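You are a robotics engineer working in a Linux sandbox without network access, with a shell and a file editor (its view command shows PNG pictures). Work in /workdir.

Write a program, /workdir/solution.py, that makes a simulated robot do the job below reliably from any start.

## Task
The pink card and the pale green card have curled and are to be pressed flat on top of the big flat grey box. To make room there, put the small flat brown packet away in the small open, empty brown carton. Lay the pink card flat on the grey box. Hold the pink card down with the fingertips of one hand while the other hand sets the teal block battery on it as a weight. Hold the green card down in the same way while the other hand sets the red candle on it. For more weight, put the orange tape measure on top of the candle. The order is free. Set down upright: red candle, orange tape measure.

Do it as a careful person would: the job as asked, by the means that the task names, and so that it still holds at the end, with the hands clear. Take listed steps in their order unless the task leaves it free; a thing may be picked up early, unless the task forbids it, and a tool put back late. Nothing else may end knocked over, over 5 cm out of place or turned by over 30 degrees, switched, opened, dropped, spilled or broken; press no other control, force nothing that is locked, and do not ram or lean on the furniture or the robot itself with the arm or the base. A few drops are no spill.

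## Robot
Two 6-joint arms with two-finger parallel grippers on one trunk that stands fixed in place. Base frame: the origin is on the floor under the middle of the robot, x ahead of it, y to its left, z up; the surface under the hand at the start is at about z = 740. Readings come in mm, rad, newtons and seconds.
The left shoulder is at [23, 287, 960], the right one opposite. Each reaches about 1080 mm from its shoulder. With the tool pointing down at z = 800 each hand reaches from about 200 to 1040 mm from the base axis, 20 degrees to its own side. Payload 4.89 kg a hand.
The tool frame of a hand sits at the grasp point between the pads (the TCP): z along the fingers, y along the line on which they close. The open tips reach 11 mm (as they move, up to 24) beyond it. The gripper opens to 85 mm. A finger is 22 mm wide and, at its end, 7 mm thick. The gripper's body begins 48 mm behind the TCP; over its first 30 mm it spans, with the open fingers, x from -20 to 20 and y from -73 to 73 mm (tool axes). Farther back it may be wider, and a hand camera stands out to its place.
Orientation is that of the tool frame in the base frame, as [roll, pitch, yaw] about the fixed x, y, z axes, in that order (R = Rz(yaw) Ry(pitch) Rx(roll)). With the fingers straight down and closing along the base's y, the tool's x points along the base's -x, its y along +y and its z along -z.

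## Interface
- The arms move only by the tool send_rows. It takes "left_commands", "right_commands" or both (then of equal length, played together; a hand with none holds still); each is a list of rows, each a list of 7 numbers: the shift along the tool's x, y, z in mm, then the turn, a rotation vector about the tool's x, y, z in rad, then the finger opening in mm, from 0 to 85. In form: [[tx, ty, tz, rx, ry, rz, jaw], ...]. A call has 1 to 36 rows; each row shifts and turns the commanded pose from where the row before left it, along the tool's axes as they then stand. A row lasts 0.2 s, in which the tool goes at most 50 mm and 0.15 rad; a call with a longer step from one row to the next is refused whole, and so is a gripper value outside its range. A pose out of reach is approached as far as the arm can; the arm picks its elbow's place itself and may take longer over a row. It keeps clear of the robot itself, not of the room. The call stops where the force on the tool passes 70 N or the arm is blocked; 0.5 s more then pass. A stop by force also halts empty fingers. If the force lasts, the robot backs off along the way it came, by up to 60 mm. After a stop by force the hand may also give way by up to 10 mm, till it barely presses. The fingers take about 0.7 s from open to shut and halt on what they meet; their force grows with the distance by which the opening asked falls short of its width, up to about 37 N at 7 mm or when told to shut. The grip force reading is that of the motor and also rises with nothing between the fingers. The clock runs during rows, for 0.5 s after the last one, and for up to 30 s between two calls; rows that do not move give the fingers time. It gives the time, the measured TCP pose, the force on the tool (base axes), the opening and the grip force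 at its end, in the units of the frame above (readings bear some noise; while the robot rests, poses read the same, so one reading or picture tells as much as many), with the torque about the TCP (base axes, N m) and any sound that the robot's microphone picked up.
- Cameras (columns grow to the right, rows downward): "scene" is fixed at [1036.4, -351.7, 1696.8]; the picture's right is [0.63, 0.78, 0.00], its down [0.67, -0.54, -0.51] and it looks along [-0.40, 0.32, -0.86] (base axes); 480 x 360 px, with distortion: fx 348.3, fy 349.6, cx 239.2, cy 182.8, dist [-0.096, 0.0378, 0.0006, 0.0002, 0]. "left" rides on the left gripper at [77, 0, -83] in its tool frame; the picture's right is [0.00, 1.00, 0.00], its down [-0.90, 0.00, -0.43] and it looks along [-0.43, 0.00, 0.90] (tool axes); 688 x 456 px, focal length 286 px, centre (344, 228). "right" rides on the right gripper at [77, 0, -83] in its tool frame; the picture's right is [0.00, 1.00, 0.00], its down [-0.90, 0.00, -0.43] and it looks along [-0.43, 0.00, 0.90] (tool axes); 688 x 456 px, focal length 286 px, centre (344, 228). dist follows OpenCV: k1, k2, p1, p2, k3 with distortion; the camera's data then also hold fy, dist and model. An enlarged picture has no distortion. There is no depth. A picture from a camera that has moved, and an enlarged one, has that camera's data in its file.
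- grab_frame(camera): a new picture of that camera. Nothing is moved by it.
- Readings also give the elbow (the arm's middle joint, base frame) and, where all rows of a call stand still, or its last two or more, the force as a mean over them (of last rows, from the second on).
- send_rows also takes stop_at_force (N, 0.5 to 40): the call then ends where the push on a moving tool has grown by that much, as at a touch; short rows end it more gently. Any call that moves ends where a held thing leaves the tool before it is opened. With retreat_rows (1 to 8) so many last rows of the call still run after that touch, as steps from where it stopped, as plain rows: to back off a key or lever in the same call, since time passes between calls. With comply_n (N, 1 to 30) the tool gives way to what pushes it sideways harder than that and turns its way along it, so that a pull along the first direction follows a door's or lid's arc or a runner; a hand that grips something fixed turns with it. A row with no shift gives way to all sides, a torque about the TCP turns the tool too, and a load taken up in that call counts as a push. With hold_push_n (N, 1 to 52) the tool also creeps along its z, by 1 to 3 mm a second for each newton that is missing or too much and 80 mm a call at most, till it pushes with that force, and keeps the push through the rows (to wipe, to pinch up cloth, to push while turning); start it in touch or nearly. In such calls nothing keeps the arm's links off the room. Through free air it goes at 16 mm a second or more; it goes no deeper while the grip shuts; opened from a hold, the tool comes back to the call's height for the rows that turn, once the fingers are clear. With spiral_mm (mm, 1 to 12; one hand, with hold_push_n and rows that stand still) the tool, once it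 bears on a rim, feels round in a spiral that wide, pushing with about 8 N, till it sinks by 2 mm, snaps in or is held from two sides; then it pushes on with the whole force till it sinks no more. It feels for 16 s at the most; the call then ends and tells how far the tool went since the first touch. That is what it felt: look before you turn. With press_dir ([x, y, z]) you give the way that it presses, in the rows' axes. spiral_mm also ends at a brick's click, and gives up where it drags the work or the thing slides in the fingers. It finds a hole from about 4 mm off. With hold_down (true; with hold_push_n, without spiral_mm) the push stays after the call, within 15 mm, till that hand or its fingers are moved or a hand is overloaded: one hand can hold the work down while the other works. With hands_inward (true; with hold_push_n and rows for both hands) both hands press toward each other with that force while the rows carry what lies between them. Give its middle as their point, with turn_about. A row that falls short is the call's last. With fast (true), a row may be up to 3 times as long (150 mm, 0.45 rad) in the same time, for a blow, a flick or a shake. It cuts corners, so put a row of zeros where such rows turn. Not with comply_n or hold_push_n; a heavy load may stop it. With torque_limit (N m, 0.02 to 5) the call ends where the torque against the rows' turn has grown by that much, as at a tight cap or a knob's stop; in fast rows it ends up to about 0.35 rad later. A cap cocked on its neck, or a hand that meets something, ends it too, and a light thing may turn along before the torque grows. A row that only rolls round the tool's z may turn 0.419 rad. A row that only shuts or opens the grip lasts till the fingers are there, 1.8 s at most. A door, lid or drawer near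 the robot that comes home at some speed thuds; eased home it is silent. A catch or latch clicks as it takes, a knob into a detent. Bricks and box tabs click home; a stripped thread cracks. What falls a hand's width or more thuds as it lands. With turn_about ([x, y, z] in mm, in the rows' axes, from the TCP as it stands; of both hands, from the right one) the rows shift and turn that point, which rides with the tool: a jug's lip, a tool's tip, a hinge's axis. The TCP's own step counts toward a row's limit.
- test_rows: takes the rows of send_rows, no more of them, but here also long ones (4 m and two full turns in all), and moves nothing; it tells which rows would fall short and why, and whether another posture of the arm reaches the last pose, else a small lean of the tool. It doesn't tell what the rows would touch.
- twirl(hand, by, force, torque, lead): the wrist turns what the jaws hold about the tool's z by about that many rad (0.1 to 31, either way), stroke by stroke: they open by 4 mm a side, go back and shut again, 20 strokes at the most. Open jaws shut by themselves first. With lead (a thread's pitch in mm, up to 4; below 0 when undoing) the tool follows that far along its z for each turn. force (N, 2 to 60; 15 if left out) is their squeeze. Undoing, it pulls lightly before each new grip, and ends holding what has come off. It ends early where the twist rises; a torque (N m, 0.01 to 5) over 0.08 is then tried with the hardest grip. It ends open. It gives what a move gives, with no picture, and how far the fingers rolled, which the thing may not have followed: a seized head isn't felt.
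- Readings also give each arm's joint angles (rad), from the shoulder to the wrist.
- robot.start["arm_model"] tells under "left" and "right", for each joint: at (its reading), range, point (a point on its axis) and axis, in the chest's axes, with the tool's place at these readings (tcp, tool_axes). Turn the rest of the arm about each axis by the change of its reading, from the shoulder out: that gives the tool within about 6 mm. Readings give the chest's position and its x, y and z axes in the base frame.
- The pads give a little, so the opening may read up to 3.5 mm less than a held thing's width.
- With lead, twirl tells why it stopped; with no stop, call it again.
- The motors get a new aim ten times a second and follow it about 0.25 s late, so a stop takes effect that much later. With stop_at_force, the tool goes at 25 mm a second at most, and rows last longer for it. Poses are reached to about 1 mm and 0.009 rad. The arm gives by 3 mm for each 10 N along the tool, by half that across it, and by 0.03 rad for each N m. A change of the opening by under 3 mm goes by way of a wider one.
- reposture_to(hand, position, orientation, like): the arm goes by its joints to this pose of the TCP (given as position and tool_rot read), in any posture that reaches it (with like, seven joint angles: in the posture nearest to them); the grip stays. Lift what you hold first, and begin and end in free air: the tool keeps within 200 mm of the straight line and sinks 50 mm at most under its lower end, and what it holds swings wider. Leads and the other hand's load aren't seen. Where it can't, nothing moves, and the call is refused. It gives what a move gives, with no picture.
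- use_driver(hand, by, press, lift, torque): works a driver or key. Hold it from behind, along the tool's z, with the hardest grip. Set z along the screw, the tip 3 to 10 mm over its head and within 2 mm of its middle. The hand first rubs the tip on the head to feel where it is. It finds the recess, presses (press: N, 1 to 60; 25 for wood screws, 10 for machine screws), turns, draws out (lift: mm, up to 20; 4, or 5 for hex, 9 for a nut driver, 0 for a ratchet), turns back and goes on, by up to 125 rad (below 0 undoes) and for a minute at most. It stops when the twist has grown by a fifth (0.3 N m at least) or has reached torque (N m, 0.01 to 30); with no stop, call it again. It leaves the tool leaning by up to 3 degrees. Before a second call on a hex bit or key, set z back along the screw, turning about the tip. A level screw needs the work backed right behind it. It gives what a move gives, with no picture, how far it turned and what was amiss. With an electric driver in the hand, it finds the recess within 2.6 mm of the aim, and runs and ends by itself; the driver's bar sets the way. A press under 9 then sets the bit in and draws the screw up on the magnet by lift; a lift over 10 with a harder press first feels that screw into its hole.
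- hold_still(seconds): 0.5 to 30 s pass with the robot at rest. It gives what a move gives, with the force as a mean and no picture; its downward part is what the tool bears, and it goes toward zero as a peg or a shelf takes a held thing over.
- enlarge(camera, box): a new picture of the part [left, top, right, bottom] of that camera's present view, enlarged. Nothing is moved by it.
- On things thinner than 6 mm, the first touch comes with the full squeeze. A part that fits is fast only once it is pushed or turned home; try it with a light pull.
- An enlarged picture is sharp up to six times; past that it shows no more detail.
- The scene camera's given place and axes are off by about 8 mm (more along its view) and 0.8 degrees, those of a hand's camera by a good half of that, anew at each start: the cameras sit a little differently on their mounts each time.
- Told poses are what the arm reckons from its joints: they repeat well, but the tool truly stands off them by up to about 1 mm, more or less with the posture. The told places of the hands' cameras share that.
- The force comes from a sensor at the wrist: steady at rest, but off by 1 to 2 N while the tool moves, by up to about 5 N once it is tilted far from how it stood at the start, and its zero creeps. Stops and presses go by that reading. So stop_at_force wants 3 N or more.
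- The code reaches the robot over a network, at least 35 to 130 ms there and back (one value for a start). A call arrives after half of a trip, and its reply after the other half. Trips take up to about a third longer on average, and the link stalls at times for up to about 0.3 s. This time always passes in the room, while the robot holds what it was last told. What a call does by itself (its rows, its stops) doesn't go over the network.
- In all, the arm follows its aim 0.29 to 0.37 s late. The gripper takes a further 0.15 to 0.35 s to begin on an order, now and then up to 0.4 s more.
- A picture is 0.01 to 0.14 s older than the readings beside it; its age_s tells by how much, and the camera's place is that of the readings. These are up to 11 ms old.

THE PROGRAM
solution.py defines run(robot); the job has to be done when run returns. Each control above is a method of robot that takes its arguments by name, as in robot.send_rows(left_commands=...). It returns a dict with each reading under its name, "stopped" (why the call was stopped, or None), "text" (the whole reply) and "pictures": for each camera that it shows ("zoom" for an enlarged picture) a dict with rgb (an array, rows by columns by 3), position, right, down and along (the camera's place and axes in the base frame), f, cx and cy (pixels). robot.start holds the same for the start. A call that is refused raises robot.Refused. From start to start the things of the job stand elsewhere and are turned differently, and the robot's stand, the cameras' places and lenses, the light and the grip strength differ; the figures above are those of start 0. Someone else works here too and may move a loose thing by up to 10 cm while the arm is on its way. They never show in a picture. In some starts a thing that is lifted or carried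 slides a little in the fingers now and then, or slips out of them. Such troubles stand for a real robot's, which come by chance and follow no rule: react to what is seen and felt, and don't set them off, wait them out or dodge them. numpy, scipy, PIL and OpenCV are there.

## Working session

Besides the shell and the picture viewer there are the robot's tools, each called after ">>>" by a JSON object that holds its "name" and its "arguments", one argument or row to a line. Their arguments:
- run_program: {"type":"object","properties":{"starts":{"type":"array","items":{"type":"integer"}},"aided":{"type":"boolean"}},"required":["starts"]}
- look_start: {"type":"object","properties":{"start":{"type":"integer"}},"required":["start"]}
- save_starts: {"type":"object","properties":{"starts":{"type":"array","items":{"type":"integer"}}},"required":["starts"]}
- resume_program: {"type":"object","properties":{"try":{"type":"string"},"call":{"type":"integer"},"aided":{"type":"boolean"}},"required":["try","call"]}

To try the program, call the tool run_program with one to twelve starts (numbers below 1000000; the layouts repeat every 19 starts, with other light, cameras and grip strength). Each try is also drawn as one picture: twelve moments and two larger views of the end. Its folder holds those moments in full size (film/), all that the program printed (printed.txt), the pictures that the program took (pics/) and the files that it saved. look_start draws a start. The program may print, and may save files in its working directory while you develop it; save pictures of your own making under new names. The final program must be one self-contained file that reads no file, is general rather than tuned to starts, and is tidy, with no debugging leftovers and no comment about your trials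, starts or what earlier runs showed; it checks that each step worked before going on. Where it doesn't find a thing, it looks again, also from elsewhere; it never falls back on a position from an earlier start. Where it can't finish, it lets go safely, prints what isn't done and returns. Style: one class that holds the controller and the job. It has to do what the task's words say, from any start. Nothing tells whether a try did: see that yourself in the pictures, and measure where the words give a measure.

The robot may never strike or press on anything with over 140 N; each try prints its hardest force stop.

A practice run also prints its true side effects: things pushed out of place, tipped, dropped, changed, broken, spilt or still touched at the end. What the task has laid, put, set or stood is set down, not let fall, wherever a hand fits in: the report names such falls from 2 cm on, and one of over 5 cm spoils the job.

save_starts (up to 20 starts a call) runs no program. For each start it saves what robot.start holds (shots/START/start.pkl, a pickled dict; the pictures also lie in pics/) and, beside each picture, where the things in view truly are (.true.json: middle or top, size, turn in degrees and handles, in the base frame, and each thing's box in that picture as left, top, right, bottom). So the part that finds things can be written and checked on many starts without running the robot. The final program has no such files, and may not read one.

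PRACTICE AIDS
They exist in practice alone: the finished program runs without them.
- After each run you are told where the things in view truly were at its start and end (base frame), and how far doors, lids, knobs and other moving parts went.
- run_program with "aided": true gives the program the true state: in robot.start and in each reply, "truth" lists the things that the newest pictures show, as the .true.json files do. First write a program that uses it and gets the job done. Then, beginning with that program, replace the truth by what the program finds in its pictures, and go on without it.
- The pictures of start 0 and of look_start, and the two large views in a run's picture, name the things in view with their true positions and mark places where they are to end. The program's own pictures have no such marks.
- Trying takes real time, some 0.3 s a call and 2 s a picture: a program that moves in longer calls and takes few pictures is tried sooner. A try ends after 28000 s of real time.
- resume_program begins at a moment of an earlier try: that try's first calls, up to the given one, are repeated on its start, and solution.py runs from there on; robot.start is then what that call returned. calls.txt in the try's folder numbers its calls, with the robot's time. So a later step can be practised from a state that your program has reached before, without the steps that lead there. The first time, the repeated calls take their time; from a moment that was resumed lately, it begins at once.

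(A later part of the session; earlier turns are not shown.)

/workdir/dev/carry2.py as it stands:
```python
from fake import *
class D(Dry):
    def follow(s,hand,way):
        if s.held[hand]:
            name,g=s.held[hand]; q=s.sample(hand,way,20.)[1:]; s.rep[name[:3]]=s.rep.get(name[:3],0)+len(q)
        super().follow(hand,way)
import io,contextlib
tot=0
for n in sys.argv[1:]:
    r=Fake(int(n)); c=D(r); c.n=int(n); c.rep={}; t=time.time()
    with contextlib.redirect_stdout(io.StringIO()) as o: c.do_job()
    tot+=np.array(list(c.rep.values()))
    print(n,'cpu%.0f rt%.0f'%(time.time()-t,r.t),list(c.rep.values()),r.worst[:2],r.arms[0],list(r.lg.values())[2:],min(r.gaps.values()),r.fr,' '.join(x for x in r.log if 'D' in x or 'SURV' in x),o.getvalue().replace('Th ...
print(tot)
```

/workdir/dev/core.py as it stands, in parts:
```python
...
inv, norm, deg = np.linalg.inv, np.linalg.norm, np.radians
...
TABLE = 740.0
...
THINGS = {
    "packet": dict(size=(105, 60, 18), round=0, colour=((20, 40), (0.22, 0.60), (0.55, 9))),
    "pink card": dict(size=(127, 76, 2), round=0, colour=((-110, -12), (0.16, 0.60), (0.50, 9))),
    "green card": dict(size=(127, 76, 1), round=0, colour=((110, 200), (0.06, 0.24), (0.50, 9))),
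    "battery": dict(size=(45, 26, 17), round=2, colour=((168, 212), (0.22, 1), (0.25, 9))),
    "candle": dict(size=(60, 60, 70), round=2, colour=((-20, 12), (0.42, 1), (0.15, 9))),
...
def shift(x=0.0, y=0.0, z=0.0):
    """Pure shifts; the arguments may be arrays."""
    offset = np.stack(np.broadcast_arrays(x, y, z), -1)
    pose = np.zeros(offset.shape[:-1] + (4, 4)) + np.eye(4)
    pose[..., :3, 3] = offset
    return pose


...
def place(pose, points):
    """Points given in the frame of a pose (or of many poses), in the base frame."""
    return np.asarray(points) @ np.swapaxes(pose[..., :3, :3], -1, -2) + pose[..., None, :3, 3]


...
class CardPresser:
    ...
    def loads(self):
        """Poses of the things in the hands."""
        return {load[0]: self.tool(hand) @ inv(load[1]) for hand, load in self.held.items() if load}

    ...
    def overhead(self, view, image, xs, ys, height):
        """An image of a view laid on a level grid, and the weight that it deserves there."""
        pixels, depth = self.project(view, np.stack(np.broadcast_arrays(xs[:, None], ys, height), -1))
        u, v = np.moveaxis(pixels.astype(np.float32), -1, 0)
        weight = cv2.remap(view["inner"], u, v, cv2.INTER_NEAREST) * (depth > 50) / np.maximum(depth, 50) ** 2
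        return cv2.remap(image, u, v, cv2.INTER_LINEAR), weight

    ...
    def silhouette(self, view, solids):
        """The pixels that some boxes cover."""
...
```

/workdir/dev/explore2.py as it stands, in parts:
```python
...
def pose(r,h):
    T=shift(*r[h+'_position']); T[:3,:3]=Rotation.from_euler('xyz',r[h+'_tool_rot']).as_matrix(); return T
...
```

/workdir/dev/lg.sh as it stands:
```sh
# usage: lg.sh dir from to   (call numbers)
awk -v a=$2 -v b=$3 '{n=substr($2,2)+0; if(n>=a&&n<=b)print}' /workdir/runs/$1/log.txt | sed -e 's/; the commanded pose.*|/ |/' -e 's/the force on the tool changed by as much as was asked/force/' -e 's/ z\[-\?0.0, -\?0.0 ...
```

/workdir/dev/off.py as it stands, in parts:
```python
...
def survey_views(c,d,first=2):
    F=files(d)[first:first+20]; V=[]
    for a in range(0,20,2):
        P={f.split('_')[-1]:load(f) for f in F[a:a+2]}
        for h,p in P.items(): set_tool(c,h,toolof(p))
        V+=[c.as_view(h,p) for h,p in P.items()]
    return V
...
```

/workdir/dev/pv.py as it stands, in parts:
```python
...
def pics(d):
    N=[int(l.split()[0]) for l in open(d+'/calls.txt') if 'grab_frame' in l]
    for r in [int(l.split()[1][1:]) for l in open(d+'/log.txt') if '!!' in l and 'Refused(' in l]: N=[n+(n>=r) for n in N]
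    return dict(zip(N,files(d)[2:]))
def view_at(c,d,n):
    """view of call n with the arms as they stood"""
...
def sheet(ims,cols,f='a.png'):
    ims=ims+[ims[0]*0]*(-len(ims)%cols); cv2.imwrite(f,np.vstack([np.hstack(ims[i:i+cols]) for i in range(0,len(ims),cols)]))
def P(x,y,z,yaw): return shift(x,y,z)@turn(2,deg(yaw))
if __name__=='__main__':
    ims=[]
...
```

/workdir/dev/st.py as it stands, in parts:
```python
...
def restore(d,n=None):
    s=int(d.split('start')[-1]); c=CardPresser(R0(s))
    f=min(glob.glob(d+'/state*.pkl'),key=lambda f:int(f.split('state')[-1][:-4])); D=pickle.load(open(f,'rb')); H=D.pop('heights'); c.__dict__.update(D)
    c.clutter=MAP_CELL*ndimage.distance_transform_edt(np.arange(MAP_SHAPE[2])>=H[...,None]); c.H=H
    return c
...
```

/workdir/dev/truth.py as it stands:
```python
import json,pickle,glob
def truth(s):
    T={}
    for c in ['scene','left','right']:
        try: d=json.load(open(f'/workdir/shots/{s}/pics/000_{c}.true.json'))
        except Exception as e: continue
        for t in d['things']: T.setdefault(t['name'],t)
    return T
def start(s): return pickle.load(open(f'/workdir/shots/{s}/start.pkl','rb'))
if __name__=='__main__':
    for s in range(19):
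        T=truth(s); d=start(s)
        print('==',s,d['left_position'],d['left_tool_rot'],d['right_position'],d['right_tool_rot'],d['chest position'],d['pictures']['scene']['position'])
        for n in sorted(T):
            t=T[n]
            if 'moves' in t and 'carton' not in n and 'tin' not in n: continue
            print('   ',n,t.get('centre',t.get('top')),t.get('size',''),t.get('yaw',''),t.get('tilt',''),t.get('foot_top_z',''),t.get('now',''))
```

```bash
cd /workdir/dev; sed -n 1371,1821p core.py
```

```text
        return lambda grasp: (self.put_ways(np.vstack([targets, [lying]]), grasp, 55.0, way_in(name)), penalty)

    def press_ways(self, card, end):
        """Ways to set the shut fingertips on one end of a card: over it, and just short of it."""
        tilts = deg([-60, -50, -45, -40, -30, 30, 40, 45])
        yaw, tilt, across = combinations(deg(np.arange(0, 360, 5)), tilts, [-27, 0, 27])
        spot = self.at[card] @ shift(end * (THINGS[card]["size"][0] / 2 - 16), across, THINGS[card]["size"][2] / 2)
        touch = spot @ pointing(yaw, tilt) @ shift(-FINGER_HALF_WIDTH * np.sign(tilt), 0, -fingertip(0))
        return np.array([shift(z=50.0) @ touch, shift(z=6.0) @ touch]), 0.3 * np.abs(tilt) + np.abs(across) / 60

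    def drag_ways(self, name, track):
        """Ways to draw a thing along a track under the shut fingertips: over it, on it, moved, and drawn up.

        A tall thing is touched behind its middle, so that it does not tip.
        """
        level, size = stance(name, self.at[name])
        yaw, tilt, along = combinations(deg(np.arange(0, 360, 15)), deg(np.arange(-45, 46, 15)), [-1, 0, 1])
        spots = self.at[name] @ level @ shift(*np.outer(size[:2] - size[:2].min(), along / 2), size[2] / 2)
        behind = shift(*-0.3 * size[:2].min() * (size[2] > 40) * track[-1] / norm(track[-1]))
        touch = shift(*spots[:, :3, 3].T) @ pointing(yaw, tilt)
        touch = behind @ touch @ shift(-FINGER_HALF_WIDTH * np.sign(tilt), 0, -fingertip(0))
        steps = [shift(z=50.0), *shift(*track[np.linspace(0, len(track) - 1, 4, dtype=int)].T), shift(*track[-1], 50.0)]
        backed = spots[:, 0, 3] + track[:, 0].min() > self.edge + 15
        return np.array([step @ touch for step in steps]), np.where(backed, np.abs(tilt) + np.abs(along) / 2, np.inf)

    def tracks(self, name):
        """Runs of level shifts along which a thing can slide, the shortest and clearest first.

        Only the card may brush things with its ends, and go out over the table's edge till its middle is near that.
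        """
        pose, cells = self.at[name], np.transpose(combinations(*[np.arange(-30, 31)] * 2))
        outline, middle, card = place(pose, lattice(name)), len(cells) // 2, self.lies_flat(name)
        limit = min((self.edge + 17 if card else self.front) - pose[0, 3], 0)
        shifts = np.maximum(10.0 * cells, (limit, -np.inf))
        points = outline * (1, 1, 0) + np.insert(shifts, 2, outline[:, 2].min() + 20, 1)[:, None]
        gaps = np.min(self.room(np.insert(points, 3, 0, -1), self.without(name)), 0)
        touching = gaps < min(gaps[middle].min() - 3, 5)
        litter = ndimage.map_coordinates(self.litter, ((points - MAP_ORIGIN) / MAP_CELL).T[:2], order=1)
        firm = norm(lattice(name), axis=1) < (35 if card else np.inf)
        blocked = touching[:, firm].any(1) | (10 * cells[:, 0] <= limit - 10)
        costs = np.where(blocked, np.inf, 1 + ((litter / 5) ** 4).mean(0) + 100 * touching.mean(1))
        a, b = cKDTree(cells).query_pairs(1.5, output_type="ndarray").T
        graph = coo_matrix(((costs[a] + costs[b]) * norm(cells[a] - cells[b], axis=1), (a, b)), (len(cells),) * 2)
        totals, before = dijkstra(graph, directed=False, indices=middle, return_predecessors=True)
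        for end in totals.argsort()[1:np.isfinite(totals).sum()]:
            track = [end]
            while track[0] != middle:
                track.insert(0, before[track[0]])
            if shifts[end, 0] == limit if card and not self.on_box(pose[:3, 3]) else not (cells[end] % 3).any():
                yield shifts[track]

    def choose_drag(self, name, good):
        """The first track that brings a thing to a good place, and the hand, option and postures for it."""
        pose = self.at[name]
        for track in self.tracks(name):
            self.at[name] = shift(*track[-1]) @ pose
            arrived, self.at[name] = good(), pose
            if arrived:
                poses, penalty = self.drag_ways(name, track)
                options = [(cost, hand, *way) for hand in SIDE
                           for cost, *way in self.rate(hand, poses, 0.0, penalty, things=self.without(name))[:1]]
                if options:
                    return track, *min(options, key=COST)[1:]
        return ()

    def plan_put(self, name, ways, hand, grasp, width, after=None, others=None):
        """The best of the ways to put a thing down: its cost, option and postures."""
        poses, penalty = ways(grasp)
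        gap = self.opening(width) if width else 20.0
        rated = self.rate(hand, poses, gap, penalty, after, haste=0.3, things=self.without(name), others=others)
        return rated[0] if rated else (np.inf, None, None)

    def plan_weighting(self, name, hand, grasp, width, after=None):
        """The best way for one hand to hold a card down and the other to set a weight on it.

        Returns the cost, the end that is held, the holding hand's option and postures, and the other's postures.
        """
        card, best = BASES[name], (np.inf,)
        waiting = bulky(self.balls(hand, after))[SHOULDER_END:]
        for end in (-1, 1):
            poses, _ = self.stack_ways(name, grasp, card, -12.0 * end)
            puts = self.rate(hand, poses, self.opening(width), 0.0, after, things=self.without(name))
            if not puts:
                continue
            presses, penalty = self.press_ways(card, end)
            holds = self.rate(OTHER[hand], presses, 0.0, penalty, things={**self.at, name: poses[2, 0] @ inv(grasp)})
            if not holds:
                continue
            holds = holds[:100] + holds[100::len(holds) // 200 + 1]
            costs, _, postures = map(np.array, zip(*holds))
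            holding = bulky(self.balls(OTHER[hand], postures[:, -1], 0.0))[:, SHOULDER_END:-PADS]
            costs += 1.0 * (ball_distance(holding, waiting).min(1) < 40)
            for cost, option, q in puts[:10]:
                working = bulky(self.balls(hand, q[[0, 2, 3]], self.opening(width)))[:, SHOULDER_END:-PADS]
                load = place(poses[:2, option] @ inv(grasp), corners(name)).reshape(-1, 3)
                load = np.c_[load, np.full(len(load), 12 / self.daring ** 2 - 22)]
                apart = ball_distance(holding, np.vstack([*working, load])).min(1)
                total = np.where(apart > 22, cost + costs + 2 * np.exp((12 - apart) / 14), np.inf)
                if total.min() < best[0]:
                    best = (total.min(), end, *holds[total.argmin()][1:], q)
        return best

    # ---------------------------------------------------------------- handling things

    def approach(self, choose, ways, look, alone=False):
        """Goes to where the best way begins and looks, till what is seen no longer shifts that way much.

        Less room is accepted only where no roomy way exists. Returns the hand, the option and its corrected poses.
        """
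        for _ in range(4):
            for self.daring in DARING:
                choice = choose()
                if choice:
                    break
            else:
                raise RuntimeError("there is no clear way to do the next step")
            hand, option, q = choice
            self.travel(hand, q[0], then=q, alone=alone)
            moved = self.settle(partial(look, hand, q))
            poses = ways()[:, option]
            off = inv(self.tool(hand)) @ poses[0]
            if moved < 10 and norm(off[:3, 3]) < 16 and np.trace(off[:3, :3]) > 2.95:
                self.reach(hand, poses[0], 10.0)
                return hand, option, poses
        raise RuntimeError("things do not stay where they were seen")

    def take(self, name, plan_put, look=None):
        """Picks a thing up, unless it is in a hand already; returns that hand.

        A thing that no single roomy grip can bring to its place is set aside first and gripped anew.
        One that no grip fits is first drawn clear.
        """
        for hand, load in self.held.items():
            if load and load[0] == name:
                return hand
        if name not in self.at:
            self.find(name)
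        for _ in range(3 if name != "pink card" or self.lies_flat(name) else 0):
            self.daring = DARING[1]
            if self.choose_pick(name, plan_put):
                break
            self.daring, aside = DARING[-1], partial(self.plan_put, name, self.parking(name))
            grippable = name != "pink card" and self.choose_pick(name, aside)
            if grippable:
                self.put_back(self.pick(name, aside))
            else:
                self.drag(name, partial(self.choose_pick, name, lambda *_: (0,)))
            self.find(name)
            if grippable and self.at[name][2, 2] > 0.5:
                break
        return self.pick(name, plan_put, look)

    def pick(self, name, plan_put, look=None):
        """Grips a thing in a way that suits where it is to go, and lifts it; returns the hand."""
        def choose():
            choice = self.choose_pick(name, plan_put)
            if choice:
                self.jaw[choice[0]] = self.opening(self.grips(name)[1][choice[1]])
            return choice

        hand, option, (before, grip, lifted) = self.approach(
            choose, lambda: self.pick_ways(name), look or (lambda *_: self.confirm(name)))
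        grasp, width, _ = (part[option] for part in self.grips(name))
        stopped = self.line(hand, grip, 5.0, stop_at_force=7) or self.set_jaw(hand, width - 15)
        if stopped or not self.gripping(hand) or not -6 < self.gap(hand) - width < 12:
            self.snags[hand].append(self.joints(hand))
            self.set_jaw(hand, self.opening(width))
            self.line(hand, before)
            raise RuntimeError(f"the {name} was not gripped ({stopped or 'the fingers closed on something else'})")
        step = 4.0 if self.lies_flat(name) else 12.0
        self.done.discard(name)
        self.origin[name] = self.at.pop(name)
        self.held[hand] = (name, grasp @ inv(grip) @ self.tool(hand))
        self.reach(hand, lifted, step)
        return hand

    def drag(self, name, good):
        """Draws a thing with the shut fingertips to the nearest place that passes a test."""
        plan = []

        def choose():
            plan[:] = self.choose_drag(name, good)
            if plan:
                self.jaw[plan[1]] = 0.0
            return plan[1:]

        hand, _, (_, touch, *_) = self.approach(choose, lambda: self.drag_ways(name, plan[0])[0],
                                                lambda *_: self.confirm(name))
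        try:
            self.hold_down(hand, touch, plan[0])
        finally:
            self.at[name] = shift(*self.tool(hand)[:2, 3] - touch[:2, 3]) @ self.at[name]
            self.line(hand, shift(z=50.0) @ self.tool(hand))

    def touch_down(self, hand, goal, early=12.0, late=8.0):
        """Lowers the tool till it feels a surface about where the goal is; returns how high above it, or None."""
        stopped = self.line(hand, shift(z=early) @ goal, 5.0, stop_at_force=6)
        stopped = stopped or self.line(hand, shift(z=-late) @ goal, 1.5, stop_at_force=4)
        return self.tool(hand)[2, 3] - goal[2, 3] if stopped else None

    def release(self, hand, opening):
        name, grasp = self.held[hand]
        self.at[name], self.held[hand] = self.tool(hand) @ inv(grasp), None
        self.done.add(name)
        self.set_jaw(hand, opening)

    def set_down(self, hand, poses):
        """Lowers the held thing till it stands, lets go and draws back."""
        over, _, down, back = poses
        name = self.held[hand][0]
        height = self.touch_down(hand, down, late=22.0)
        if height is None or height > 22:
            self.line(hand, over)
            raise RuntimeError(f"the {name} met {'nothing' if height is None else 'something'} on its way down")
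        self.release(hand, self.opening(self.gap(hand)))
        self.at[name] = down @ inv(self.tool(hand)) @ self.at[name]
        self.reach(hand, shift(z=max(height, 0)) @ back, 12.0)

    def carry(self, hand, ways, look, others=None):
        """Brings the held thing over the best place for it; returns the poses that lead on from there."""
        name = self.held[hand][0]

        def choose():
            width = self.gap(hand) if self.jaw[hand] else 0.0
            cost, option, q = self.plan_put(name, ways, hand, self.held[hand][1], width, others=others)
            return (hand, option, q) if cost < np.inf else None

        return self.approach(choose, lambda: ways(self.held[hand][1])[0], look, alone=others is not None)[2]

    def hold_down(self, hand, touch, track=((0, 0),)):
        """Presses the fingertips on what lies under them, draws them along a level track, and keeps that push."""
        height = self.touch_down(hand, touch, early=8.0)
        if height is None or abs(height) > 7:
            raise RuntimeError("the fingertips did not come down where they should")
        self.send({hand: shift(*np.r_[np.zeros((5, 2)), track].T) @ self.tool(hand)}, hold_push_n=7, hold_down=True,
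                  press_dir=(-self.tool(hand)[2, :3]).tolist())

    def put_back(self, hand):
        """Sets the held thing aside or, failing that, on whatever lies under it."""
        def look(*_):
            self.check_grasp(hand, self.glance())

        name = self.held[hand][0]
        self.attempt(lambda: self.set_down(hand, self.carry(hand, self.parking(name), look)))
        if self.held[hand]:
            start = self.tool(hand)
            self.line(hand, shift(z=TABLE - start[2, 3]) @ start, 5.0, stop_at_force=5)
            self.release(hand, 85.0)
            self.line(hand, shift(z=100.0) @ self.tool(hand))
        self.done.discard(name)

    # ---------------------------------------------------------------- the job

    def stow_packet(self):
        """Leans the packet in the carton, and sees that the carton stands round it."""
        def look(hand, _):
            self.track_carton(self.snap(hand))

        if not self.in_carton():
            hand = self.take("packet", partial(self.plan_put, "packet", self.carton_ways))
            self.set_down(hand, self.carry(hand, self.carton_ways, look))
            look(hand, None)
        if not self.in_carton():
            self.done.discard("packet")
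            raise RuntimeError("the packet is not in the carton")
        self.done.add("packet")
        del self.at["packet"]

    def lay_card(self):
        """Pinches the pink card by a free corner and lets it down on the box, far edge first.

        If it lies on the box already, it is only slid to where it has room.
        """
        name, views = "pink card", []

        def look_at_card(hand, q):
            known = self.at[name]
            self.watch(known[:3, 3], OTHER[hand], busy=q, unlike=views)
            views.append(self.snap(OTHER[hand]))
            if self.track(name, views[-1:]) and norm(self.at[name][:3, 3] - known[:3, 3]) > 18:
                views[:] = self.find(name)
            else:
                self.track(name, views)

        def look_at_box(hand, q):
            self.check_grasp(hand, self.track_box(OTHER[hand], q))

        if "green card" not in self.at:
            self.find("green card")
        if name in self.at or not any(self.held.values()):
            found = self.find(name)
            if not self.lies_flat(name):
                views += found
            elif self.on_box(self.at[name][:3, 3]):
                self.done.add(name)
                if not self.in_place(name):
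                    self.drag(name, lambda: self.card_margin(self.at[name], self.without(name)) > 8)
                    self.find(name)
                return
        hand = self.take(name, partial(self.plan_put, name, self.card_ways), look_at_card)
        _, tilted, lowered, clear, away = self.carry(hand, self.card_ways, look_at_box)
        self.line(hand, tilted, 4.0, stop_at_force=4)
        self.release(hand, 20.0)
        for pose in (lowered, clear):
            self.line(hand, pose, 4.0, stop_at_force=6)
        self.at[name] = shift(*self.at[name][:2, 3], BOX_TOP + 1) @ turn(2, np.arctan2(*self.at[name][1::-1, 0]))
        self.reach(hand, away)
        self.find(name, enough=0.25)

    def weight_card(self, name):
        """One hand holds a card down at one end while the other sets a weight on it."""
        card, plan = BASES[name], []

        def choose():
            plan[:] = self.plan_weighting(name, hand, self.held[hand][1], self.gap(hand))
            self.jaw[holder] = 0.0
            return (holder, *plan[2:4]) if plan[0] < np.inf else None

        def look(*_):
            self.check_grasp(hand, self.glance())

        if card not in self.at:
            self.find(card)
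        hand = self.take(name, partial(self.plan_weighting, name))
        holder = OTHER[hand]
        _, _, (over, near) = self.approach(choose, lambda: self.press_ways(card, plan[1])[0],
                                           lambda *_: self.confirm(card))
        if not self.due(name):
            raise RuntimeError(f"the {card} no longer lies where it should")
        pressed = self.at[card]
        try:
            self.hold_down(holder, shift(z=-6.0) @ near)
            self.set_down(hand, self.carry(hand, lambda grasp: self.stack_ways(name, grasp, card, -12.0 * plan[1]),
                                           look, self.body(holder)))
        finally:
            self.line(holder, shift(z=15.0) @ near, 8.0)
        self.confirm(name, card)
        if norm(self.at[card][:2, 3] - pressed[:2, 3]) > 15:
            self.done.discard(name)
            raise RuntimeError(f"the {card} was not under the fingertips")

    def top_candle(self):
        """Stands the tape measure on the candle, while the other hand's camera looks on."""
        name = "tape measure"

        def ways(grasp):
            return self.stack_ways(name, grasp, "candle")

        def look(hand, q):
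            self.watch(self.at["candle"][:3, 3] + (0, 0, 50), OTHER[hand], busy=q)
            views = self.glance()
            self.check_grasp(hand, views)
            if not self.track("candle", views):
                self.find("candle", enough=0.1)
            if not self.in_place("candle"):
                raise RuntimeError("the candle no longer stands on the green card")

        hand = self.take(name, partial(self.plan_put, name, ways))
        self.set_down(hand, self.carry(hand, ways, look))
        self.confirm(name)

    def in_carton(self, margin=-5.0):
        """Whether the packet's last known place is within the carton."""
        inside = self.carton @ shift(z=-CARTON[2] / 2)
        return "packet" in self.at and box_distance(self.at["packet"][:3, 3], inside, CARTON) < margin

    def stands(self, name):
        """Whether a weight was last seen standing upright on the thing that it belongs on."""
        base = BASES[name]
        if name not in self.at or base not in self.at:
            return False
        pose, under = inv(self.at[base]) @ self.at[name], np.array(THINGS[base]["size"]) / 2
        return (pose[2, 2] > 0.95 and abs(place(pose, corners(name))[:, 2].min() - under[2]) < 7
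                and (np.abs(pose[:2, 3]) < under[:2] - 14).all())

    def in_place(self, name):
        """Whether a thing was brought to its place in the way asked and was last seen there."""
        if name in BASES:
            return name in self.done and self.stands(name) and self.in_place(BASES[name])
        if name == "packet":
            return name in self.done and name not in self.at
        if name not in self.at or np.abs(place(self.at[name], corners(name))[:, 2] - BOX_TOP).max() > 5:
            return False
        cards = {card: pose for card, pose in self.without(name).items() if card == "green card"}
        return name == "green card" or name in self.done and self.card_margin(self.at[name], cards) > -8

    def due(self, name):
        """Whether a thing has yet to be brought to its place, that place is ready, and nothing stands on the thing."""
        ready = name not in ("battery", "tape measure") or self.in_place(BASES[name])
        return ready and not self.in_place(name) and not any(BASES[top] == name and self.stands(top) for top in BASES)

    def inspect(self):
        """Draws the hands back and looks at everything on the box."""
        for hand in SIDE:
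            self.make_way(hand)
        self.watch(self.box[:3, 3], distance=300.0)
        self.confirm(*[name for name in self.at if self.in_place(name)])

    def attempt(self, step):
        """Runs a step; tells whether it came to its end."""
        try:
            step()
        except (RuntimeError, LookupError, ValueError, self.robot.Refused) as trouble:
            print(trouble)
            return False
        return True

    def let_go(self, keep=None):
        """Puts back whatever the hands hold, but for one thing."""
        for hand, load in self.held.items():
            if load and load[0] != keep:
                self.put_back(hand)

    def work_on(self, name, step, tries):
        """One try at a step. Each failure makes the next try start from farther back."""
        self.let_go(keep=name if tries < 2 else None)
        if tries == 3:
            self.survey()
        if tries and name in self.at:
            self.find(name, enough=0.8)
        if self.due(name):
            step()

    def do_job(self):
        steps = {"packet": self.stow_packet,
                 "pink card": self.lay_card,
                 "battery": partial(self.weight_card, "battery"),
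                 "candle": partial(self.weight_card, "candle"),
                 "tape measure": self.top_candle}
        tries, inspected = dict.fromkeys(steps, 0), False
        surveyed = any(self.attempt(self.survey) for _ in range(3))
        while surveyed:
            due = [name for name in steps if self.due(name) and tries[name] < TRIES]
            due.sort(key=lambda name: tries[name] >= TRIES - 2)
            if due:
                self.attempt(partial(self.work_on, due[0], steps[due[0]], tries[due[0]]))
                tries[due[0]] += 1
            elif inspected:
                break
            else:
                self.attempt(self.let_go)
                self.attempt(self.inspect)
            inspected = not due
        for hand in SIDE if surveyed else ():
            self.attempt(partial(self.make_way, hand))
        missing = [name for name in steps if not self.in_place(name)]
        print("Not in place: " + ", ".join(missing) if missing else "The job is done.")


def run(robot):
    CardPresser(robot).do_job()
```

```bash
cd /workdir/dev; cat ../runs/020_start145/printed.txt; grep -n '!!' ../runs/020_start145/log.txt | cut -c1-200; cat st.py | head -70; ls ../shots | tr '\n' ' '
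```

```text
there is no clear way for the right arm
there is no clear way for the left arm
The job is done.
93: 264.4 #122     !! travel RuntimeError('there is no clear way for the right arm') 
100: 279.7 #126    !! travel RuntimeError('there is no clear way for the left arm') 
from off import *
def restore(d,n=None):
    s=int(d.split('start')[-1]); c=CardPresser(R0(s))
    f=min(glob.glob(d+'/state*.pkl'),key=lambda f:int(f.split('state')[-1][:-4])); D=pickle.load(open(f,'rb')); H=D.pop('heights'); c.__dict__.update(D)
    c.clutter=MAP_CELL*ndimage.distance_transform_edt(np.arange(MAP_SHAPE[2])>=H[...,None]); c.H=H
    return c
def why(c,hand,pose,gap,things=None,touch=False):
    out=[]
    for f in (1,-1):
        q=c.solve(hand,pose,f)
        if not np.isfinite(q).all(): out.append('unreach'); continue
        low,high=c.limits[hand].T
        b=c.balls(hand,q,gap); m=b[7:-PADS if touch else None]; cl,kn=c.room(m,things)
        size=np.clip(m[:,3],4,45); t1=(size/8-cl)/(6+size/3); t2=(np.minimum(.75*size-4.5,10)-kn)/(.6+size/4)
        out.append('q%s slack %.2f risk %.2f clutter#%d %.0f@%s known#%d %.0f@%s'%(q,np.minimum(q-low,high-q).min(),c.risk(hand,q[None],gap,things,touch=touch)[0],t1.argmax()+7-ARM,cl[t1.argmax()],m[t1.argmax()].round(),t2.argmax()+7-ARM,kn[t2.argmax()],m[t2.argmax()].round()))
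    return out
def explain(c,hand,ways,gap,things,top=3,touch=False):
    for f in (1,-1):
        q=c.solve(hand,ways,f); low,high=c.limits[hand].T
        ok=np.flatnonzero(np.isfinite(q).all((0,2))&(np.minimum(q-low,high-q).min((0,2))>0.05))
        if not len(ok): print(hand,f,'none in reach'); continue
        r=np.array([c.risk(hand,s[ok],gap,things,touch=touch) for s in q])
        for j in np.argsort(r.max(0))[:top]:
            i=ok[j]; k=r[:,j].argmax(); z=ways[k,i][:3,2]
            print(hand,f,i,'t%.0f y%.0f'%(np.degrees(np.arccos(min(1,-z[2]))),np.degrees(np.arctan2(z[1],z[0]))),'cu' if ways[k,i][2,0]>0 else '  ','step',k,why(c,hand,ways[k,i],gap,things,touch)[f<0])
def drawmap(c,f):
    im=cv2.applyColorMap(np.clip(c.H.astype(int)*5,0,255).astype(np.uint8),cv2.COLORMAP_TURBO); im=cv2.resize(im,None,fx=4,fy=4,interpolation=cv2.INTER_NEAREST)
    for p,z in c.solids(c.at):
        P=place(p,np.array(list(product((-.5,.5),repeat=3)))*z)[:,:2]; P=((P-MAP_ORIGIN[:2])/2+2)[:,::-1]
        cv2.polylines(im,[cv2.convexHull(P.astype(np.int32))],True,(255,255,255),1)
    cv2.imwrite(f,im[::-1,::-1])
0 1 10 11 12 13 14 15 16 17 18 2 3 4 5 6 7 8 9 
```

```bash
cd /workdir/dev; bash lg.sh 020_start145 95 165 190; cat off.py | head -60; cat tail.py | head -80
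```

```text
#96 =check_grasp <[683, 82.8, 885.5] y35> [0.11]
#99 stop: stopped in row 11 (left hand): force | []
#99 =touch_down -0.17 left <[685.7, 83.4, 859] y35 z[0, 0.01, -1]> gap 25.8
#100 =set_jaw 50.80 left <[685.6, 83.4, 859.1] y35 z[0, 0.01, -1]> gap 50.7
#104 =track battery True <[681.8, 82.3, 840.4] y34> [0.47]
#104 =track pink card True <[674, 76.1, 831] y35> [0.52]
#104 work_on candle . 0
#104 weight_card candle
#104 take candle .
#104 make_way left A
#106 =travel right <[749.7, 299.2, 855.5] y70 z[0.24, 0.66, -0.71]> gap 85.0 q[0.56 1.18 0.79 2.64 1.13 2.64]
#108 =track candle True <[769.2, 354.1, 775] y0> [0.29]
#108 =settle 1.73
#111 =set_jaw 45.00 right <[768, 350, 801.8] y70 z[0.24, 0.67, -0.71]> gap 59.5
#112 make_way right A
#116 =travel left <[658.9, -45.1, 905.7] y31 z[-0.55, -0.33, -0.77]> gap 0.0 q[ 0.32 0.94 0.81 1.26 1.06 -2.41]
#118 =track green card True <[604.5, -51.6, 830.5] y6> [0.40]
#118 =settle 2.55
#121 stop: stopped in row 8 (left hand): force | []
#121 =touch_down -0.92 left <[657.6, -42.7, 855.8] y31 z[-0.55, -0.33, -0.76]> gap 0.0
#122 =hold_down left <[657.7, -42.6, 855.2] y31 z[-0.55, -0.33, -0.76]> gap 0.0
#122 carry right . . A
#122 !! travel RuntimeError('there is no clear way for the right arm') 
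#123 work_on candle . 1
#123 weight_card candle
#123 take candle .
#123 make_way right A
#124 make_way left None
#125 make_way right A
#126 !! travel RuntimeError('there is no clear way for the left arm') 
#126 work_on candle . 2
#126 put_back right
#126 carry right . .
#127 =travel right <[754.6, 25.7, 947] y-14 z[0.69, -0.17, -0.7]> gap 59.5 q[ 0.56 0.76 1.38 2.75 2.1 -2.51]
#129 =check_grasp <[759.4, 24.2, 919.9] y-84> [0.36]
#132 stop: stopped in row 13 (right hand): force | []
#132 =touch_down -0.59 right <[753.4, 27.2, 891.5] y-14 z[0.69, -0.17, -0.7]> gap 59.5
#133 =set_jaw 84.50 right <[753.4, 27.1, 891.4] y-14 z[0.68, -0.17, -0.71]> gap 84.7
#134 find candle
#135 =travel right <[714.8, 50.3, 1012.9] y-30 z[0.01, 0, -1]> gap 84.7 q[ 0.46 0.79 0.79 1.59 1.57 -2.16]
#136 =track candle True <[759.5, 25.2, 865.1] y-84 z[-0.01, 0, 1]> [0.40]
#137 =travel right <[751.9, 24.6, 999.8] y180 z[0.42, 0, -0.91]> gap 84.7 q[0.46 0.66 1.21 2.25 1.75 0.43]
#138 =track candle True <[759.5, 25.6, 865.1] y-84 z[-0.01, 0, 1]> [0.80]
#139 =travel left <[759.2, 150.4, 1061.4] y90 z[-0, -0.7, -0.71]> gap 85.0 q[-0.05 0.52 1.28 1.75 0.79 -1.64]
#140 =track candle True <[759.4, 25.7, 865.1] y-84 z[-0.01, 0, 1]> [1.20]
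#140 weight_card candle
#140 take candle .
#140 make_way right A
#142 =travel left <[749.5, 31.3, 952.5] y146 z[0.12, -0.08, -0.99]> gap 85.0 q[ 0.33 0.69 1.17 1.99 1.54 -0.26]
#144 =track candle True <[759, 25.3, 865.1] y-84 z[-0.01, 0, 1]> [0.40]
#147 =set_jaw 45.00 left <[758.6, 25.7, 875.8] y146 z[0.12, -0.07, -0.99]> gap 59.5
#148 make_way left A
#150 =travel right <[661, -59.3, 902.9] y126 z[-0.51, 0.7, -0.5]> gap 0.0 q[0.08 0.81 1.19 1.26 0.74 0.68]
#152 =track green card True <[605.7, -53.2, 830.5] y6> [0.46]
#152 =settle 2.04
#155 stop: stopped in row 9 (right hand): force | []
#155 =touch_down -0.60 right <[662.2, -60.7, 852.1] y126 z[-0.51, 0.7, -0.5]> gap 0.0
#156 =hold_down right <[662.2, -60.6, 852] y126 z[-0.51, 0.7, -0.5]> gap 0.0
#156 carry left . . A
#157 =travel left <[593.2, -53.6, 921.5] y161 z[0.13, -0.04, -0.99]> gap 59.5 q[0.55 0.55 1.49 2.16 1.6 0.21]
#159 =check_grasp <[594, -54.5, 910.8] y-69> [0.28]
#162 stop: stopped in row 10 (left hand): force | []
#162 =touch_down 0.44 left <[592.5, -53.8, 877.1] y160 z[0.12, -0.04, -0.99]> gap 59.5
#163 =set_jaw 84.50 left <[592.4, -53.7, 877] y161 z[0.12, -0.04, -0.99]> gap 84.7
import sys,time,glob,json,pickle; sys.path[:0]=['/workdir','/workdir/dev']
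import numpy as np,cv2
import core as S
from core import *
from truth import truth,start
np.set_printoptions(precision=2,suppress=True,linewidth=200)
NAMES={'packet':'flat packet','pink card':'index card','green card':'green index card','battery':'teal nine volt battery','candle':'red pillar candle','tape measure':'orange tape measure'}
def load(p):
    d=json.load(open(p+'.json')); d={k:np.array(v) if isinstance(v,list) else v for k,v in d.items()}
    d['rgb']=cv2.imread(p+'.png')[:,:,::-1].copy(); return d
class R0:
    def __init__(s,n): s.start=start(n%19)
CAM=np.eye(4); CAM[:3]=np.array([[0,1,0],[-.9026,0,-.4306],[-.4306,0,.9026],[77.6,.4,-83]]).T
def set_tool(c,h,T,gap=85):
    c.reading[h+'_position']=T[:3,3].copy(); c.reading[h+'_tool_rot']=Rotation.from_matrix(T[:3,:3]).as_euler('xyz')
    q=c.solve(h,T); q=q if np.isfinite(q).all() else c.solve(h,T,-1)
    c.reading[h+'_joint angles']=np.insert(q,2,0); c.reading[h+'_finger_gap']=gap
def toolof(p):
    T=np.eye(4); T[:3]=np.stack([p[k] for k in ('right','down','along','position')],1); return T@inv(CAM)
def files(d): return [f[:-4] for f in sorted(glob.glob(d+'/pics/*.png')) if 'scene' not in f and 'zoom' not in f]
def survey_views(c,d,first=2):
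    F=files(d)[first:first+20]; V=[]
    for a in range(0,20,2):
        P={f.split('_')[-1]:load(f) for f in F[a:a+2]}
        for h,p in P.items(): set_tool(c,h,toolof(p))
        V+=[c.as_view(h,p) for h,p in P.items()]
    return V
def true_poses(s):
    T=truth(s%19); out={}
    for n,m in NAMES.items():
        t=T[m]; out[n]=shift(*t['centre'])@turn(2,deg(t['yaw']+(90 if n=='tape measure' else 0)))
    out['pink card']=out['pink card']@turn(1,deg(7)); out['green card'][2,3]=830.5; out['battery'][2,3]=748.5
    t=T['box of napkin rings']; out['box']=shift(*t['centre'][:2],830)@turn(2,deg(t['yaw']))
    p=out['pink card'][:3,3]; out['carton']=shift(p[0]+125,p[1]-260,840)@turn(2,np.pi/2)
    return out
def err(P,Q,sym=180):
    a=np.degrees(np.arctan2(P[1,0],P[0,0])-np.arctan2(Q[1,0],Q[0,0]))
    return '%s %.0f'%((P[:3,3]-Q[:3,3]).round(0).astype(int).tolist(),(a+90)%180-90)
def report(c,s):
    T=true_poses(s); A=dict(c.at,box=c.box,carton=c.carton)
    print(s,' | '.join(n[:5]+' '+(err(A[n],T[n]) if A.get(n) is not None else 'MISSING') for n in T), 'tilt',A['pink card'][:3,2] if 'pink card' in A else '')


# ---- development logging
import time as _time, pickle as _pickle, traceback as _tb
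np.set_printoptions(precision=2, suppress=True, linewidth=200)
_NAMES = {'packet': 'flat packet', 'pink card': 'index card', 'green card': 'green index card', 'battery': 'teal nine volt battery', 'candle': 'red pillar candle', 'tape measure': 'orange tape measure'}
_LOG = open('log.txt', 'w')
_STATE = dict(depth=0, calls=0, truth={})


def _fmt(a):
    if isinstance(a, np.ndarray) and a.shape == (4, 4):
        return '<%s y%.0f z%s>' % (a[:3, 3].round(1).tolist(), np.degrees(np.arctan2(a[1, 0], a[0, 0])), a[:3, 2].round(2).tolist())
    if isinstance(a, np.ndarray): return str(a) if a.size <= 6 else 'A'
    if isinstance(a, (float, np.floating)): return '%.2f' % a
    if isinstance(a, (list, tuple)): return '[' + ','.join(_fmt(x) for x in a[:8]) + ']' if not (a and isinstance(a[0], dict)) else '%dv' % len(a)
    if isinstance(a, dict) or callable(a): return '.'
    return str(a)


def _log(c, *a):
    print('%6.1f #%-3d %s%s' % (c.reading['time'], _STATE['calls'], ' ' * _STATE['depth'], ' '.join(map(str, a))), file=_LOG, flush=True)


def _wrap(name, after=None, quiet=False):
    inner = getattr(CardPresser, name)

    def outer(c, *a, **k):
        if not quiet: _log(c, name, *[_fmt(x) for x in a])
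        _STATE['depth'] += 1
        try: r = inner(c, *a, **k)
        except Exception as ex:
            if not getattr(ex, 'told', 0): _log(c, '!!', name, repr(ex), '' if isinstance(ex, RuntimeError) else _tb.format_exc()); ex.told = 1
            raise
        finally: _STATE['depth'] -= 1
        if after: _log(c, '=' + name, after(c, a, r))
        return r
    setattr(CardPresser, name, outer)


def _true(n):
    t = _STATE['truth'].get(_NAMES.get(n))
    return ' TRUE %s y%s t%s' % (t.get('centre'), t.get('yaw'), t.get('tilt')) if t else ''


def _hand(c, h): return '%s %s gap %.1f F%s' % (h, _fmt(c.tool(h)), c.gap(h), c.reading[h + '_force'])


def _dump(c, a, r):
    _pickle.dump({k: v for k, v in c.__dict__.items() if k not in ('robot', 'reading', 'clutter')} | dict(heights=(c.clutter == 0).sum(2).astype(np.uint8)), open('state%d.pkl' % _STATE['calls'], 'wb'))
    return ' '.join(n + _fmt(p) for n, p in c.at.items()) + ' box' + _fmt(c.box) + ' carton' + _fmt(c.carton)


for _n in ('stow_packet', 'lay_card', 'weight_card', 'top_candle', 'take', 'carry', 'find', 'make_way', 'look_round', 'put_back', 'drag', 'inspect', 'work_on'):
    if hasattr(CardPresser, _n): _wrap(_n)
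_wrap('understand', _dump)
_wrap('settle', lambda c, a, r: _fmt(r), True)
_wrap('travel', lambda c, a, r: _hand(c, a[0]) + ' q%s' % c.joints(a[0]), True)
_wrap('watch', lambda c, a, r: r, True)
_wrap('track', lambda c, a, r: '%s %s %s' % (a[0], bool(r), _fmt(c.at.get(a[0]))) + _true(a[0]) + ' [%.2f]' % r, True)
_wrap('check_grasp', lambda c, a, r: _fmt(c.tool(a[0]) @ inv(c.held[a[0]][1])) + _true(c.held[a[0]][0]) + ' ' + _STATE.get('scores', ''), True)
_wrap('track_carton', lambda c, a, r: _fmt(c.carton), True)
_wrap('track_box', lambda c, a, r: _fmt(c.box), True)
_wrap('set_jaw', lambda c, a, r: '%s ' % _fmt(a[1]) + _hand(c, a[0]), True)
_wrap('touch_down', lambda c, a, r: _fmt(r) + ' ' + _hand(c, a[0]), True)
_wrap('hold_down', lambda c, a, r: _hand(c, a[0]), True)
_fit = CardPresser.fit


def _fit2(c, *a, **k):
    r = _fit(c, *a, **k); _STATE['scores'] = '[%.2f]' % r[0]; return r


CardPresser.fit = _fit2


class _Spy:
    def __init__(s, robot): s.r = robot; s.start = robot.start; s.Refused = robot.Refused

    def __getattr__(s, name):
```

```bash
cd /workdir/dev; export OMP_NUM_THREADS=1; cp core.py core_v10_bak.py; cat > cords.py <<'E'
from pv import *
import sys
def cords(self,name,views,pose):
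    xs, ys = pose[:2, 3, None] + np.arange(-90, 91, 2.0)
    thin, total, mos = 0.0, 1e-9, 0
    for view in views:
        light = np.log(view["rgb"].max(2) + np.float32(12))
        hidden = self.silhouette(view, [(pose, np.add(THINGS[name]["size"], 4))])
        image, weight = self.overhead(view, np.dstack([light, ~hidden]), xs, ys, TABLE + 4)
        weight = weight * image[..., 1]
        thin += weight * cv2.morphologyEx(image[..., 0], cv2.MORPH_BLACKHAT, np.ones((9, 9)))
        total += weight
        im, w = self.overhead(view, view["rgb"], xs, ys, TABLE + 4); mos = mos + im * (weight+1e-12)[..., None]
    return thin / total, (mos / (total+0e-12)[..., None]).clip(0,255)
def cases(d):
    """(call, name, pose) of tracks of things on the table"""
    for l in open(d+'/log.txt'):
        m=re.search(r'#(\d+) +=track (battery|candle|tape measure|packet) True <(\[[^]]*\]) y(-?\d+) z(\[[^]]*\])',l)
        if m and json.loads(m[3])[2]<800:
            z=np.array(json.loads(m[5])); x=np.array([np.cos(deg(int(m[4]))),np.sin(deg(int(m[4]))),0.]); z/=norm(z)
            if abs(x@z)>0.5: continue
            x-=z*(x@z); x/=norm(x); T=shift(*json.loads(m[3])); T[:3,:3]=np.c_[x,np.cross(z,x),z]
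            yield int(m[1]),m[2],T
if __name__=='__main__':
    ims=[]
    for d in sys.argv[1:]:
        d='../runs/'+d; c=restore(d); P_=pics(d)
        for n,name,T in cases(d):
            V=[view_at(c,d,k) for k in (n-1,n) if k in P_]
            t,mos=cords(c,name,V,T)
            a=np.clip(mos[...,::-1]*1.3,0,255).astype(np.uint8); b=a.copy(); b[t>0.7]=(0,0,255); b[(t>0.5)&(t<=0.7)]=(0,255,255)
            im=cv2.resize(np.hstack([a,b]),None,fx=1.3,fy=1.3,interpolation=cv2.INTER_NEAREST); cv2.putText(im,d[-3:]+' %d'%n,(2,12),0,0.4,(255,255,255)); ims.append(im)
    print(len(ims)); sheet(ims,6)
E
python3 cords.py $(ls ../runs | grep ^020)
```

```text
39
```

View /workdir/dev/a.png

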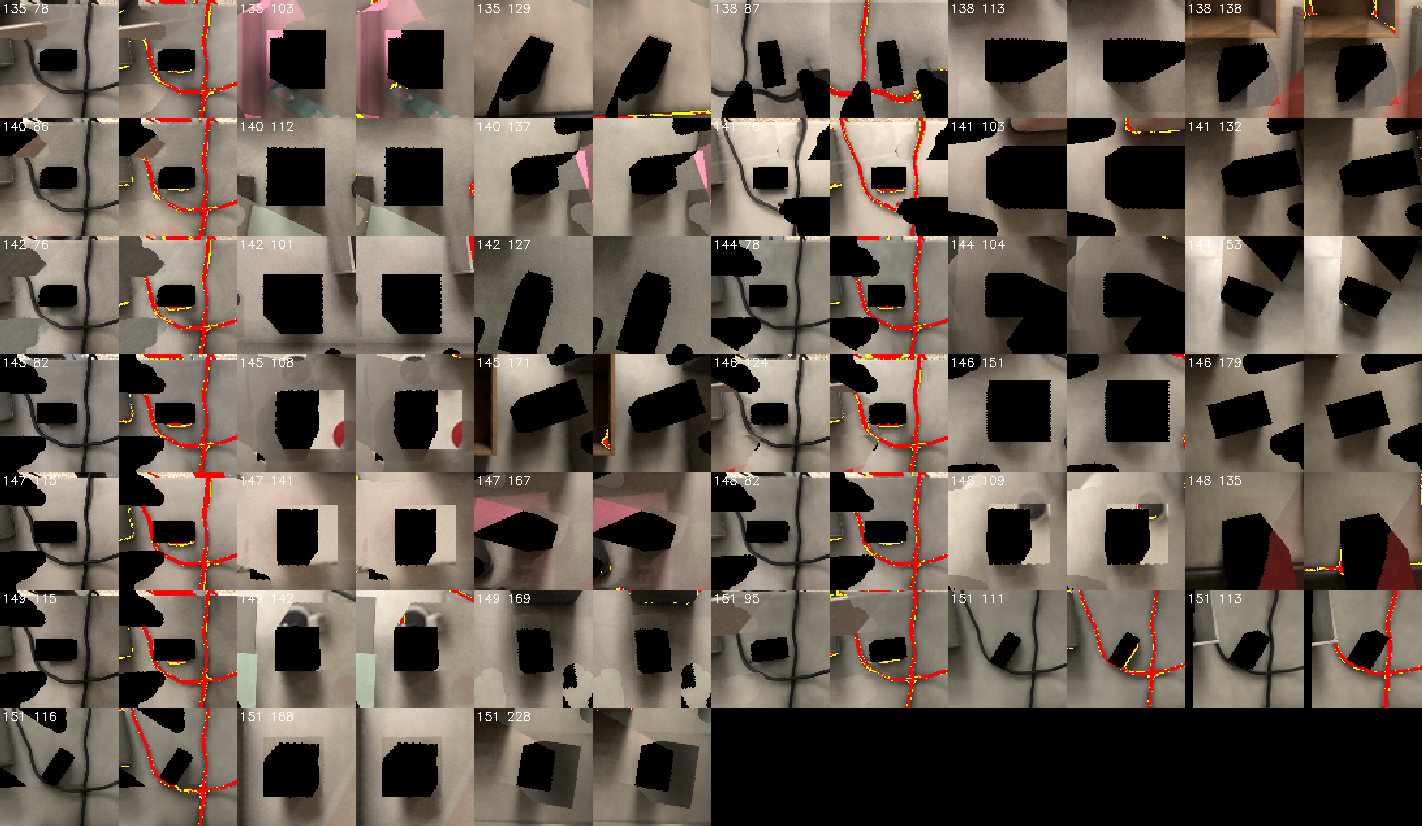

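```bash
cd /workdir/dev; export OMP_NUM_THREADS=1; cat > cords2.py <<'E'
from cords import *
def cords2(self,name,views,pose,margin):
    xs, ys = pose[:2, 3, None] + np.arange(-90, 91, 2.0)
    thin, total = 0.0, 1e-9
    for view in views:
        light = np.log(view["rgb"].max(2) + np.float32(12))
        hidden = self.silhouette(view, [(pose, np.add(THINGS[name]["size"], margin))])
        image, weight = self.overhead(view, np.dstack([light, ~hidden]), xs, ys, TABLE + 4)
        weight = weight * image[..., 1]
        thin += weight * cv2.morphologyEx(image[..., 0], cv2.MORPH_BLACKHAT, np.ones((9, 9)))
        total += weight
    return thin / total, np.stack(np.broadcast_arrays(xs[:,None],ys,TABLE+4),-1)
rows=[]
for d in sorted(glob.glob('../runs/01[3-9]_*')+glob.glob('../runs/020_*')):
    if not os.path.exists(d+'/log.txt') or not glob.glob(d+'/state*.pkl'): continue
    try: c=restore(d); P_=pics(d)
    except Exception as e: print(d,e); continue
    for n,name,T in cases(d):
        if name!='battery': continue
        V=[view_at(c,d,k) for k in (n-1,n) if k in P_]
        out=[]
        for margin in (4,8,12):
            t,pts=cords2(c,name,V,T,margin)
            loc=place(inv(T),pts.reshape(-1,3)).reshape(pts.shape)
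            near=(np.abs(loc[...,0])<15)&(np.abs(loc[...,1])<24)
            out.append(t[near].max())
        t,pts=cords2(c,name,V,T,8)
        ridge=np.sort(t.ravel())[-150]
        print(d[8:],n,'near',np.round(out,2),'cord %.2f'%ridge, 'n>.6:',(t[near]>0.6).sum())
        break
E
sed -i 's/^from cords import \*/from cords import *\nimport os/' cords2.py; python3 cords2.py
```

```text
013_start76 77 near [0.39 0.16 0.06] cord 1.18 n>.6: 0
013_start79 79 near [1.96 1.96 1.64] cord 1.32 n>.6: 19
013_start81 78 near [0.36 0.21 0.12] cord 1.15 n>.6: 0
013_start82 271 near [0.08 0.03 0.  ] cord 1.28 n>.6: 0
013_start84 76 near [1.18 0.94 0.64] cord 1.08 n>.6: 20
013_start86 80 near [0.75 0.62 0.45] cord 1.35 n>.6: 3
013_start87 84 near [0.72 0.58 0.46] cord 1.23 n>.6: 0
013_start89 137 near [1.12 0.81 0.08] cord 1.32 n>.6: 16
013_start91 95 near [0.77 0.53 0.4 ] cord 1.28 n>.6: 0
013_start92 85 near [0.79 0.69 0.53] cord 1.27 n>.6: 3
013_start93 76 near [0.76 0.57 0.13] cord 1.35 n>.6: 0
013_start94 76 near [0.82 0.65 0.43] cord 1.23 n>.6: 2
../runs/016_start82 Ran out of input
017_start100 77 near [0.23 0.15 0.08] cord 1.08 n>.6: 0
017_start102 112 near [0.86 0.64 0.41] cord 1.29 n>.6: 1
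017_start103 76 near [1.13 0.92 0.68] cord 1.21 n>.6: 18
017_start104 74 near [0.96 0.82 0.54] cord 1.24 n>.6: 10
017_start106 103 near [1.02 0.62 0.46] cord 1.20 n>.6: 3
017_start107 77 near [0.77 0.63 0.1 ] cord 1.32 n>.6: 4
017_start109 76 near [0.9  0.73 0.04] cord 1.43 n>.6: 11
017_start111 68 near [0.98 0.68 0.52] cord 1.22 n>.6: 13
017_start113 77 near [0.73 0.65 0.41] cord 1.20 n>.6: 2
017_start97 81 near [0.72 0.57 0.41] cord 1.33 n>.6: 0
017_start99 75 near [0.75 0.61 0.41] cord 1.15 n>.6: 1
019_start114 111 near [0.37 0.16 0.07] cord 1.21 n>.6: 0
019_start115 100 near [0.11 0.1  0.  ] cord 1.35 n>.6: 0
019_start117 77 near [1.34 1.34 1.34] cord 1.07 n>.6: 12
019_start118 85 near [0.84 0.76 0.59] cord 1.15 n>.6: 7
019_start119 78 near [0.25 0.15 0.08] cord 1.07 n>.6: 0
019_start120 94 near [0.11 0.04 0.  ] cord 1.15 n>.6: 0
019_start122 75 near [0.99 0.75 0.58] cord 1.07 n>.6: 14
019_start124 80 near [0.8  0.69 0.54] cord 1.40 n>.6: 6
019_start125 148 near [0.8  0.59 0.38] cord 1.23 n>.6: 0
019_start128 81 near [0.89 0.66 0.49] cord 1.47 n>.6: 10
019_start130 77 near [0.85 0.62 0.4 ] cord 1.18 n>.6: 1
019_start131 78 near [0.77 0.56 0.11] cord 1.17 n>.6: 0
020_start135 78 near [0.71 0.55 0.42] cord 1.24 n>.6: 0
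020_start138 87 near [0.23 0.2  0.11] cord 1.15 n>.6: 0
020_start140 86 near [0.7  0.6  0.45] cord 1.23 n>.6: 1
020_start141 76 near [1.07 0.82 0.57] cord 1.08 n>.6: 15
020_start142 76 near [0.95 0.84 0.52] cord 1.22 n>.6: 8
020_start144 78 near [0.9  0.58 0.4 ] cord 1.16 n>.6: 0
020_start145 82 near [1.04 0.59 0.4 ] cord 1.37 n>.6: 0
020_start146 124 near [1.09 0.69 0.43] cord 1.33 n>.6: 8
020_start147 115 near [0.89 0.71 0.53] cord 1.49 n>.6: 11
020_start148 82 near [0.68 0.54 0.38] cord 1.24 n>.6: 0
020_start149 115 near [0.83 0.77 0.6 ] cord 1.29 n>.6: 11
020_start151 95 near [0.72 0.54 0.38] cord 1.14 n>.6: 0
```

```bash
cd /workdir/dev; export OMP_NUM_THREADS=1; cat > cords3.py <<'E'
from cords import *
def cords3(self,views):
    xs, ys = np.arange(self.edge, 1100, 2.0), self.centre[1] + np.arange(-800, 800, 2.0)
    laid = [self.overhead(view, np.log(view["rgb"].max(2) + np.float32(12)), xs, ys, TABLE + 4) for view in views]
    thin = sum(cv2.morphologyEx(image, cv2.MORPH_BLACKHAT, np.ones((9, 9))) * weight for image, weight in laid)/(sum(w for _,w in laid)+1e-12)
    laid = [self.overhead(view, view["rgb"], xs, ys, TABLE + 4) for view in views]
    mos=sum(i*w[...,None] for i,w in laid)/(sum(w for _,w in laid)[...,None]+1e-12)
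    return thin,mos,xs,ys
if __name__=='__main__':
  ims=[]
  for d in sys.argv[1:]:
    d='../runs/'+d; c=restore(d); V=survey_views(c,d,4); t0=time.time(); t,mos,xs,ys=cords3(c,V); print(time.time()-t0)
    b=np.clip(mos[...,::-1]*1.3,0,255).astype(np.uint8); b[t>0.6]=(0,0,255); b[(t>0.4)&(t<=0.6)]=(0,255,255); b[(t>0.3)&(t<=0.4)]=(0,255,0)
    p=c.at['battery'][:2,3]; i,j=int((p[0]-xs[0])/2),int((p[1]-ys[0])/2); b=cv2.copyMakeBorder(b,120,120,120,120,0)
    ims.append(cv2.resize(b[i+120-50:i+120+110,j+120-110:j+120+110],None,fx=1.5,fy=1.5,interpolation=cv2.INTER_NEAREST))
  sheet(ims,4)
E
python3 cords3.py $(ls ../runs | grep ^020) | tail -1; grep -n "survey_views" carry2.py | head
```

```text
0.5088961124420166
```

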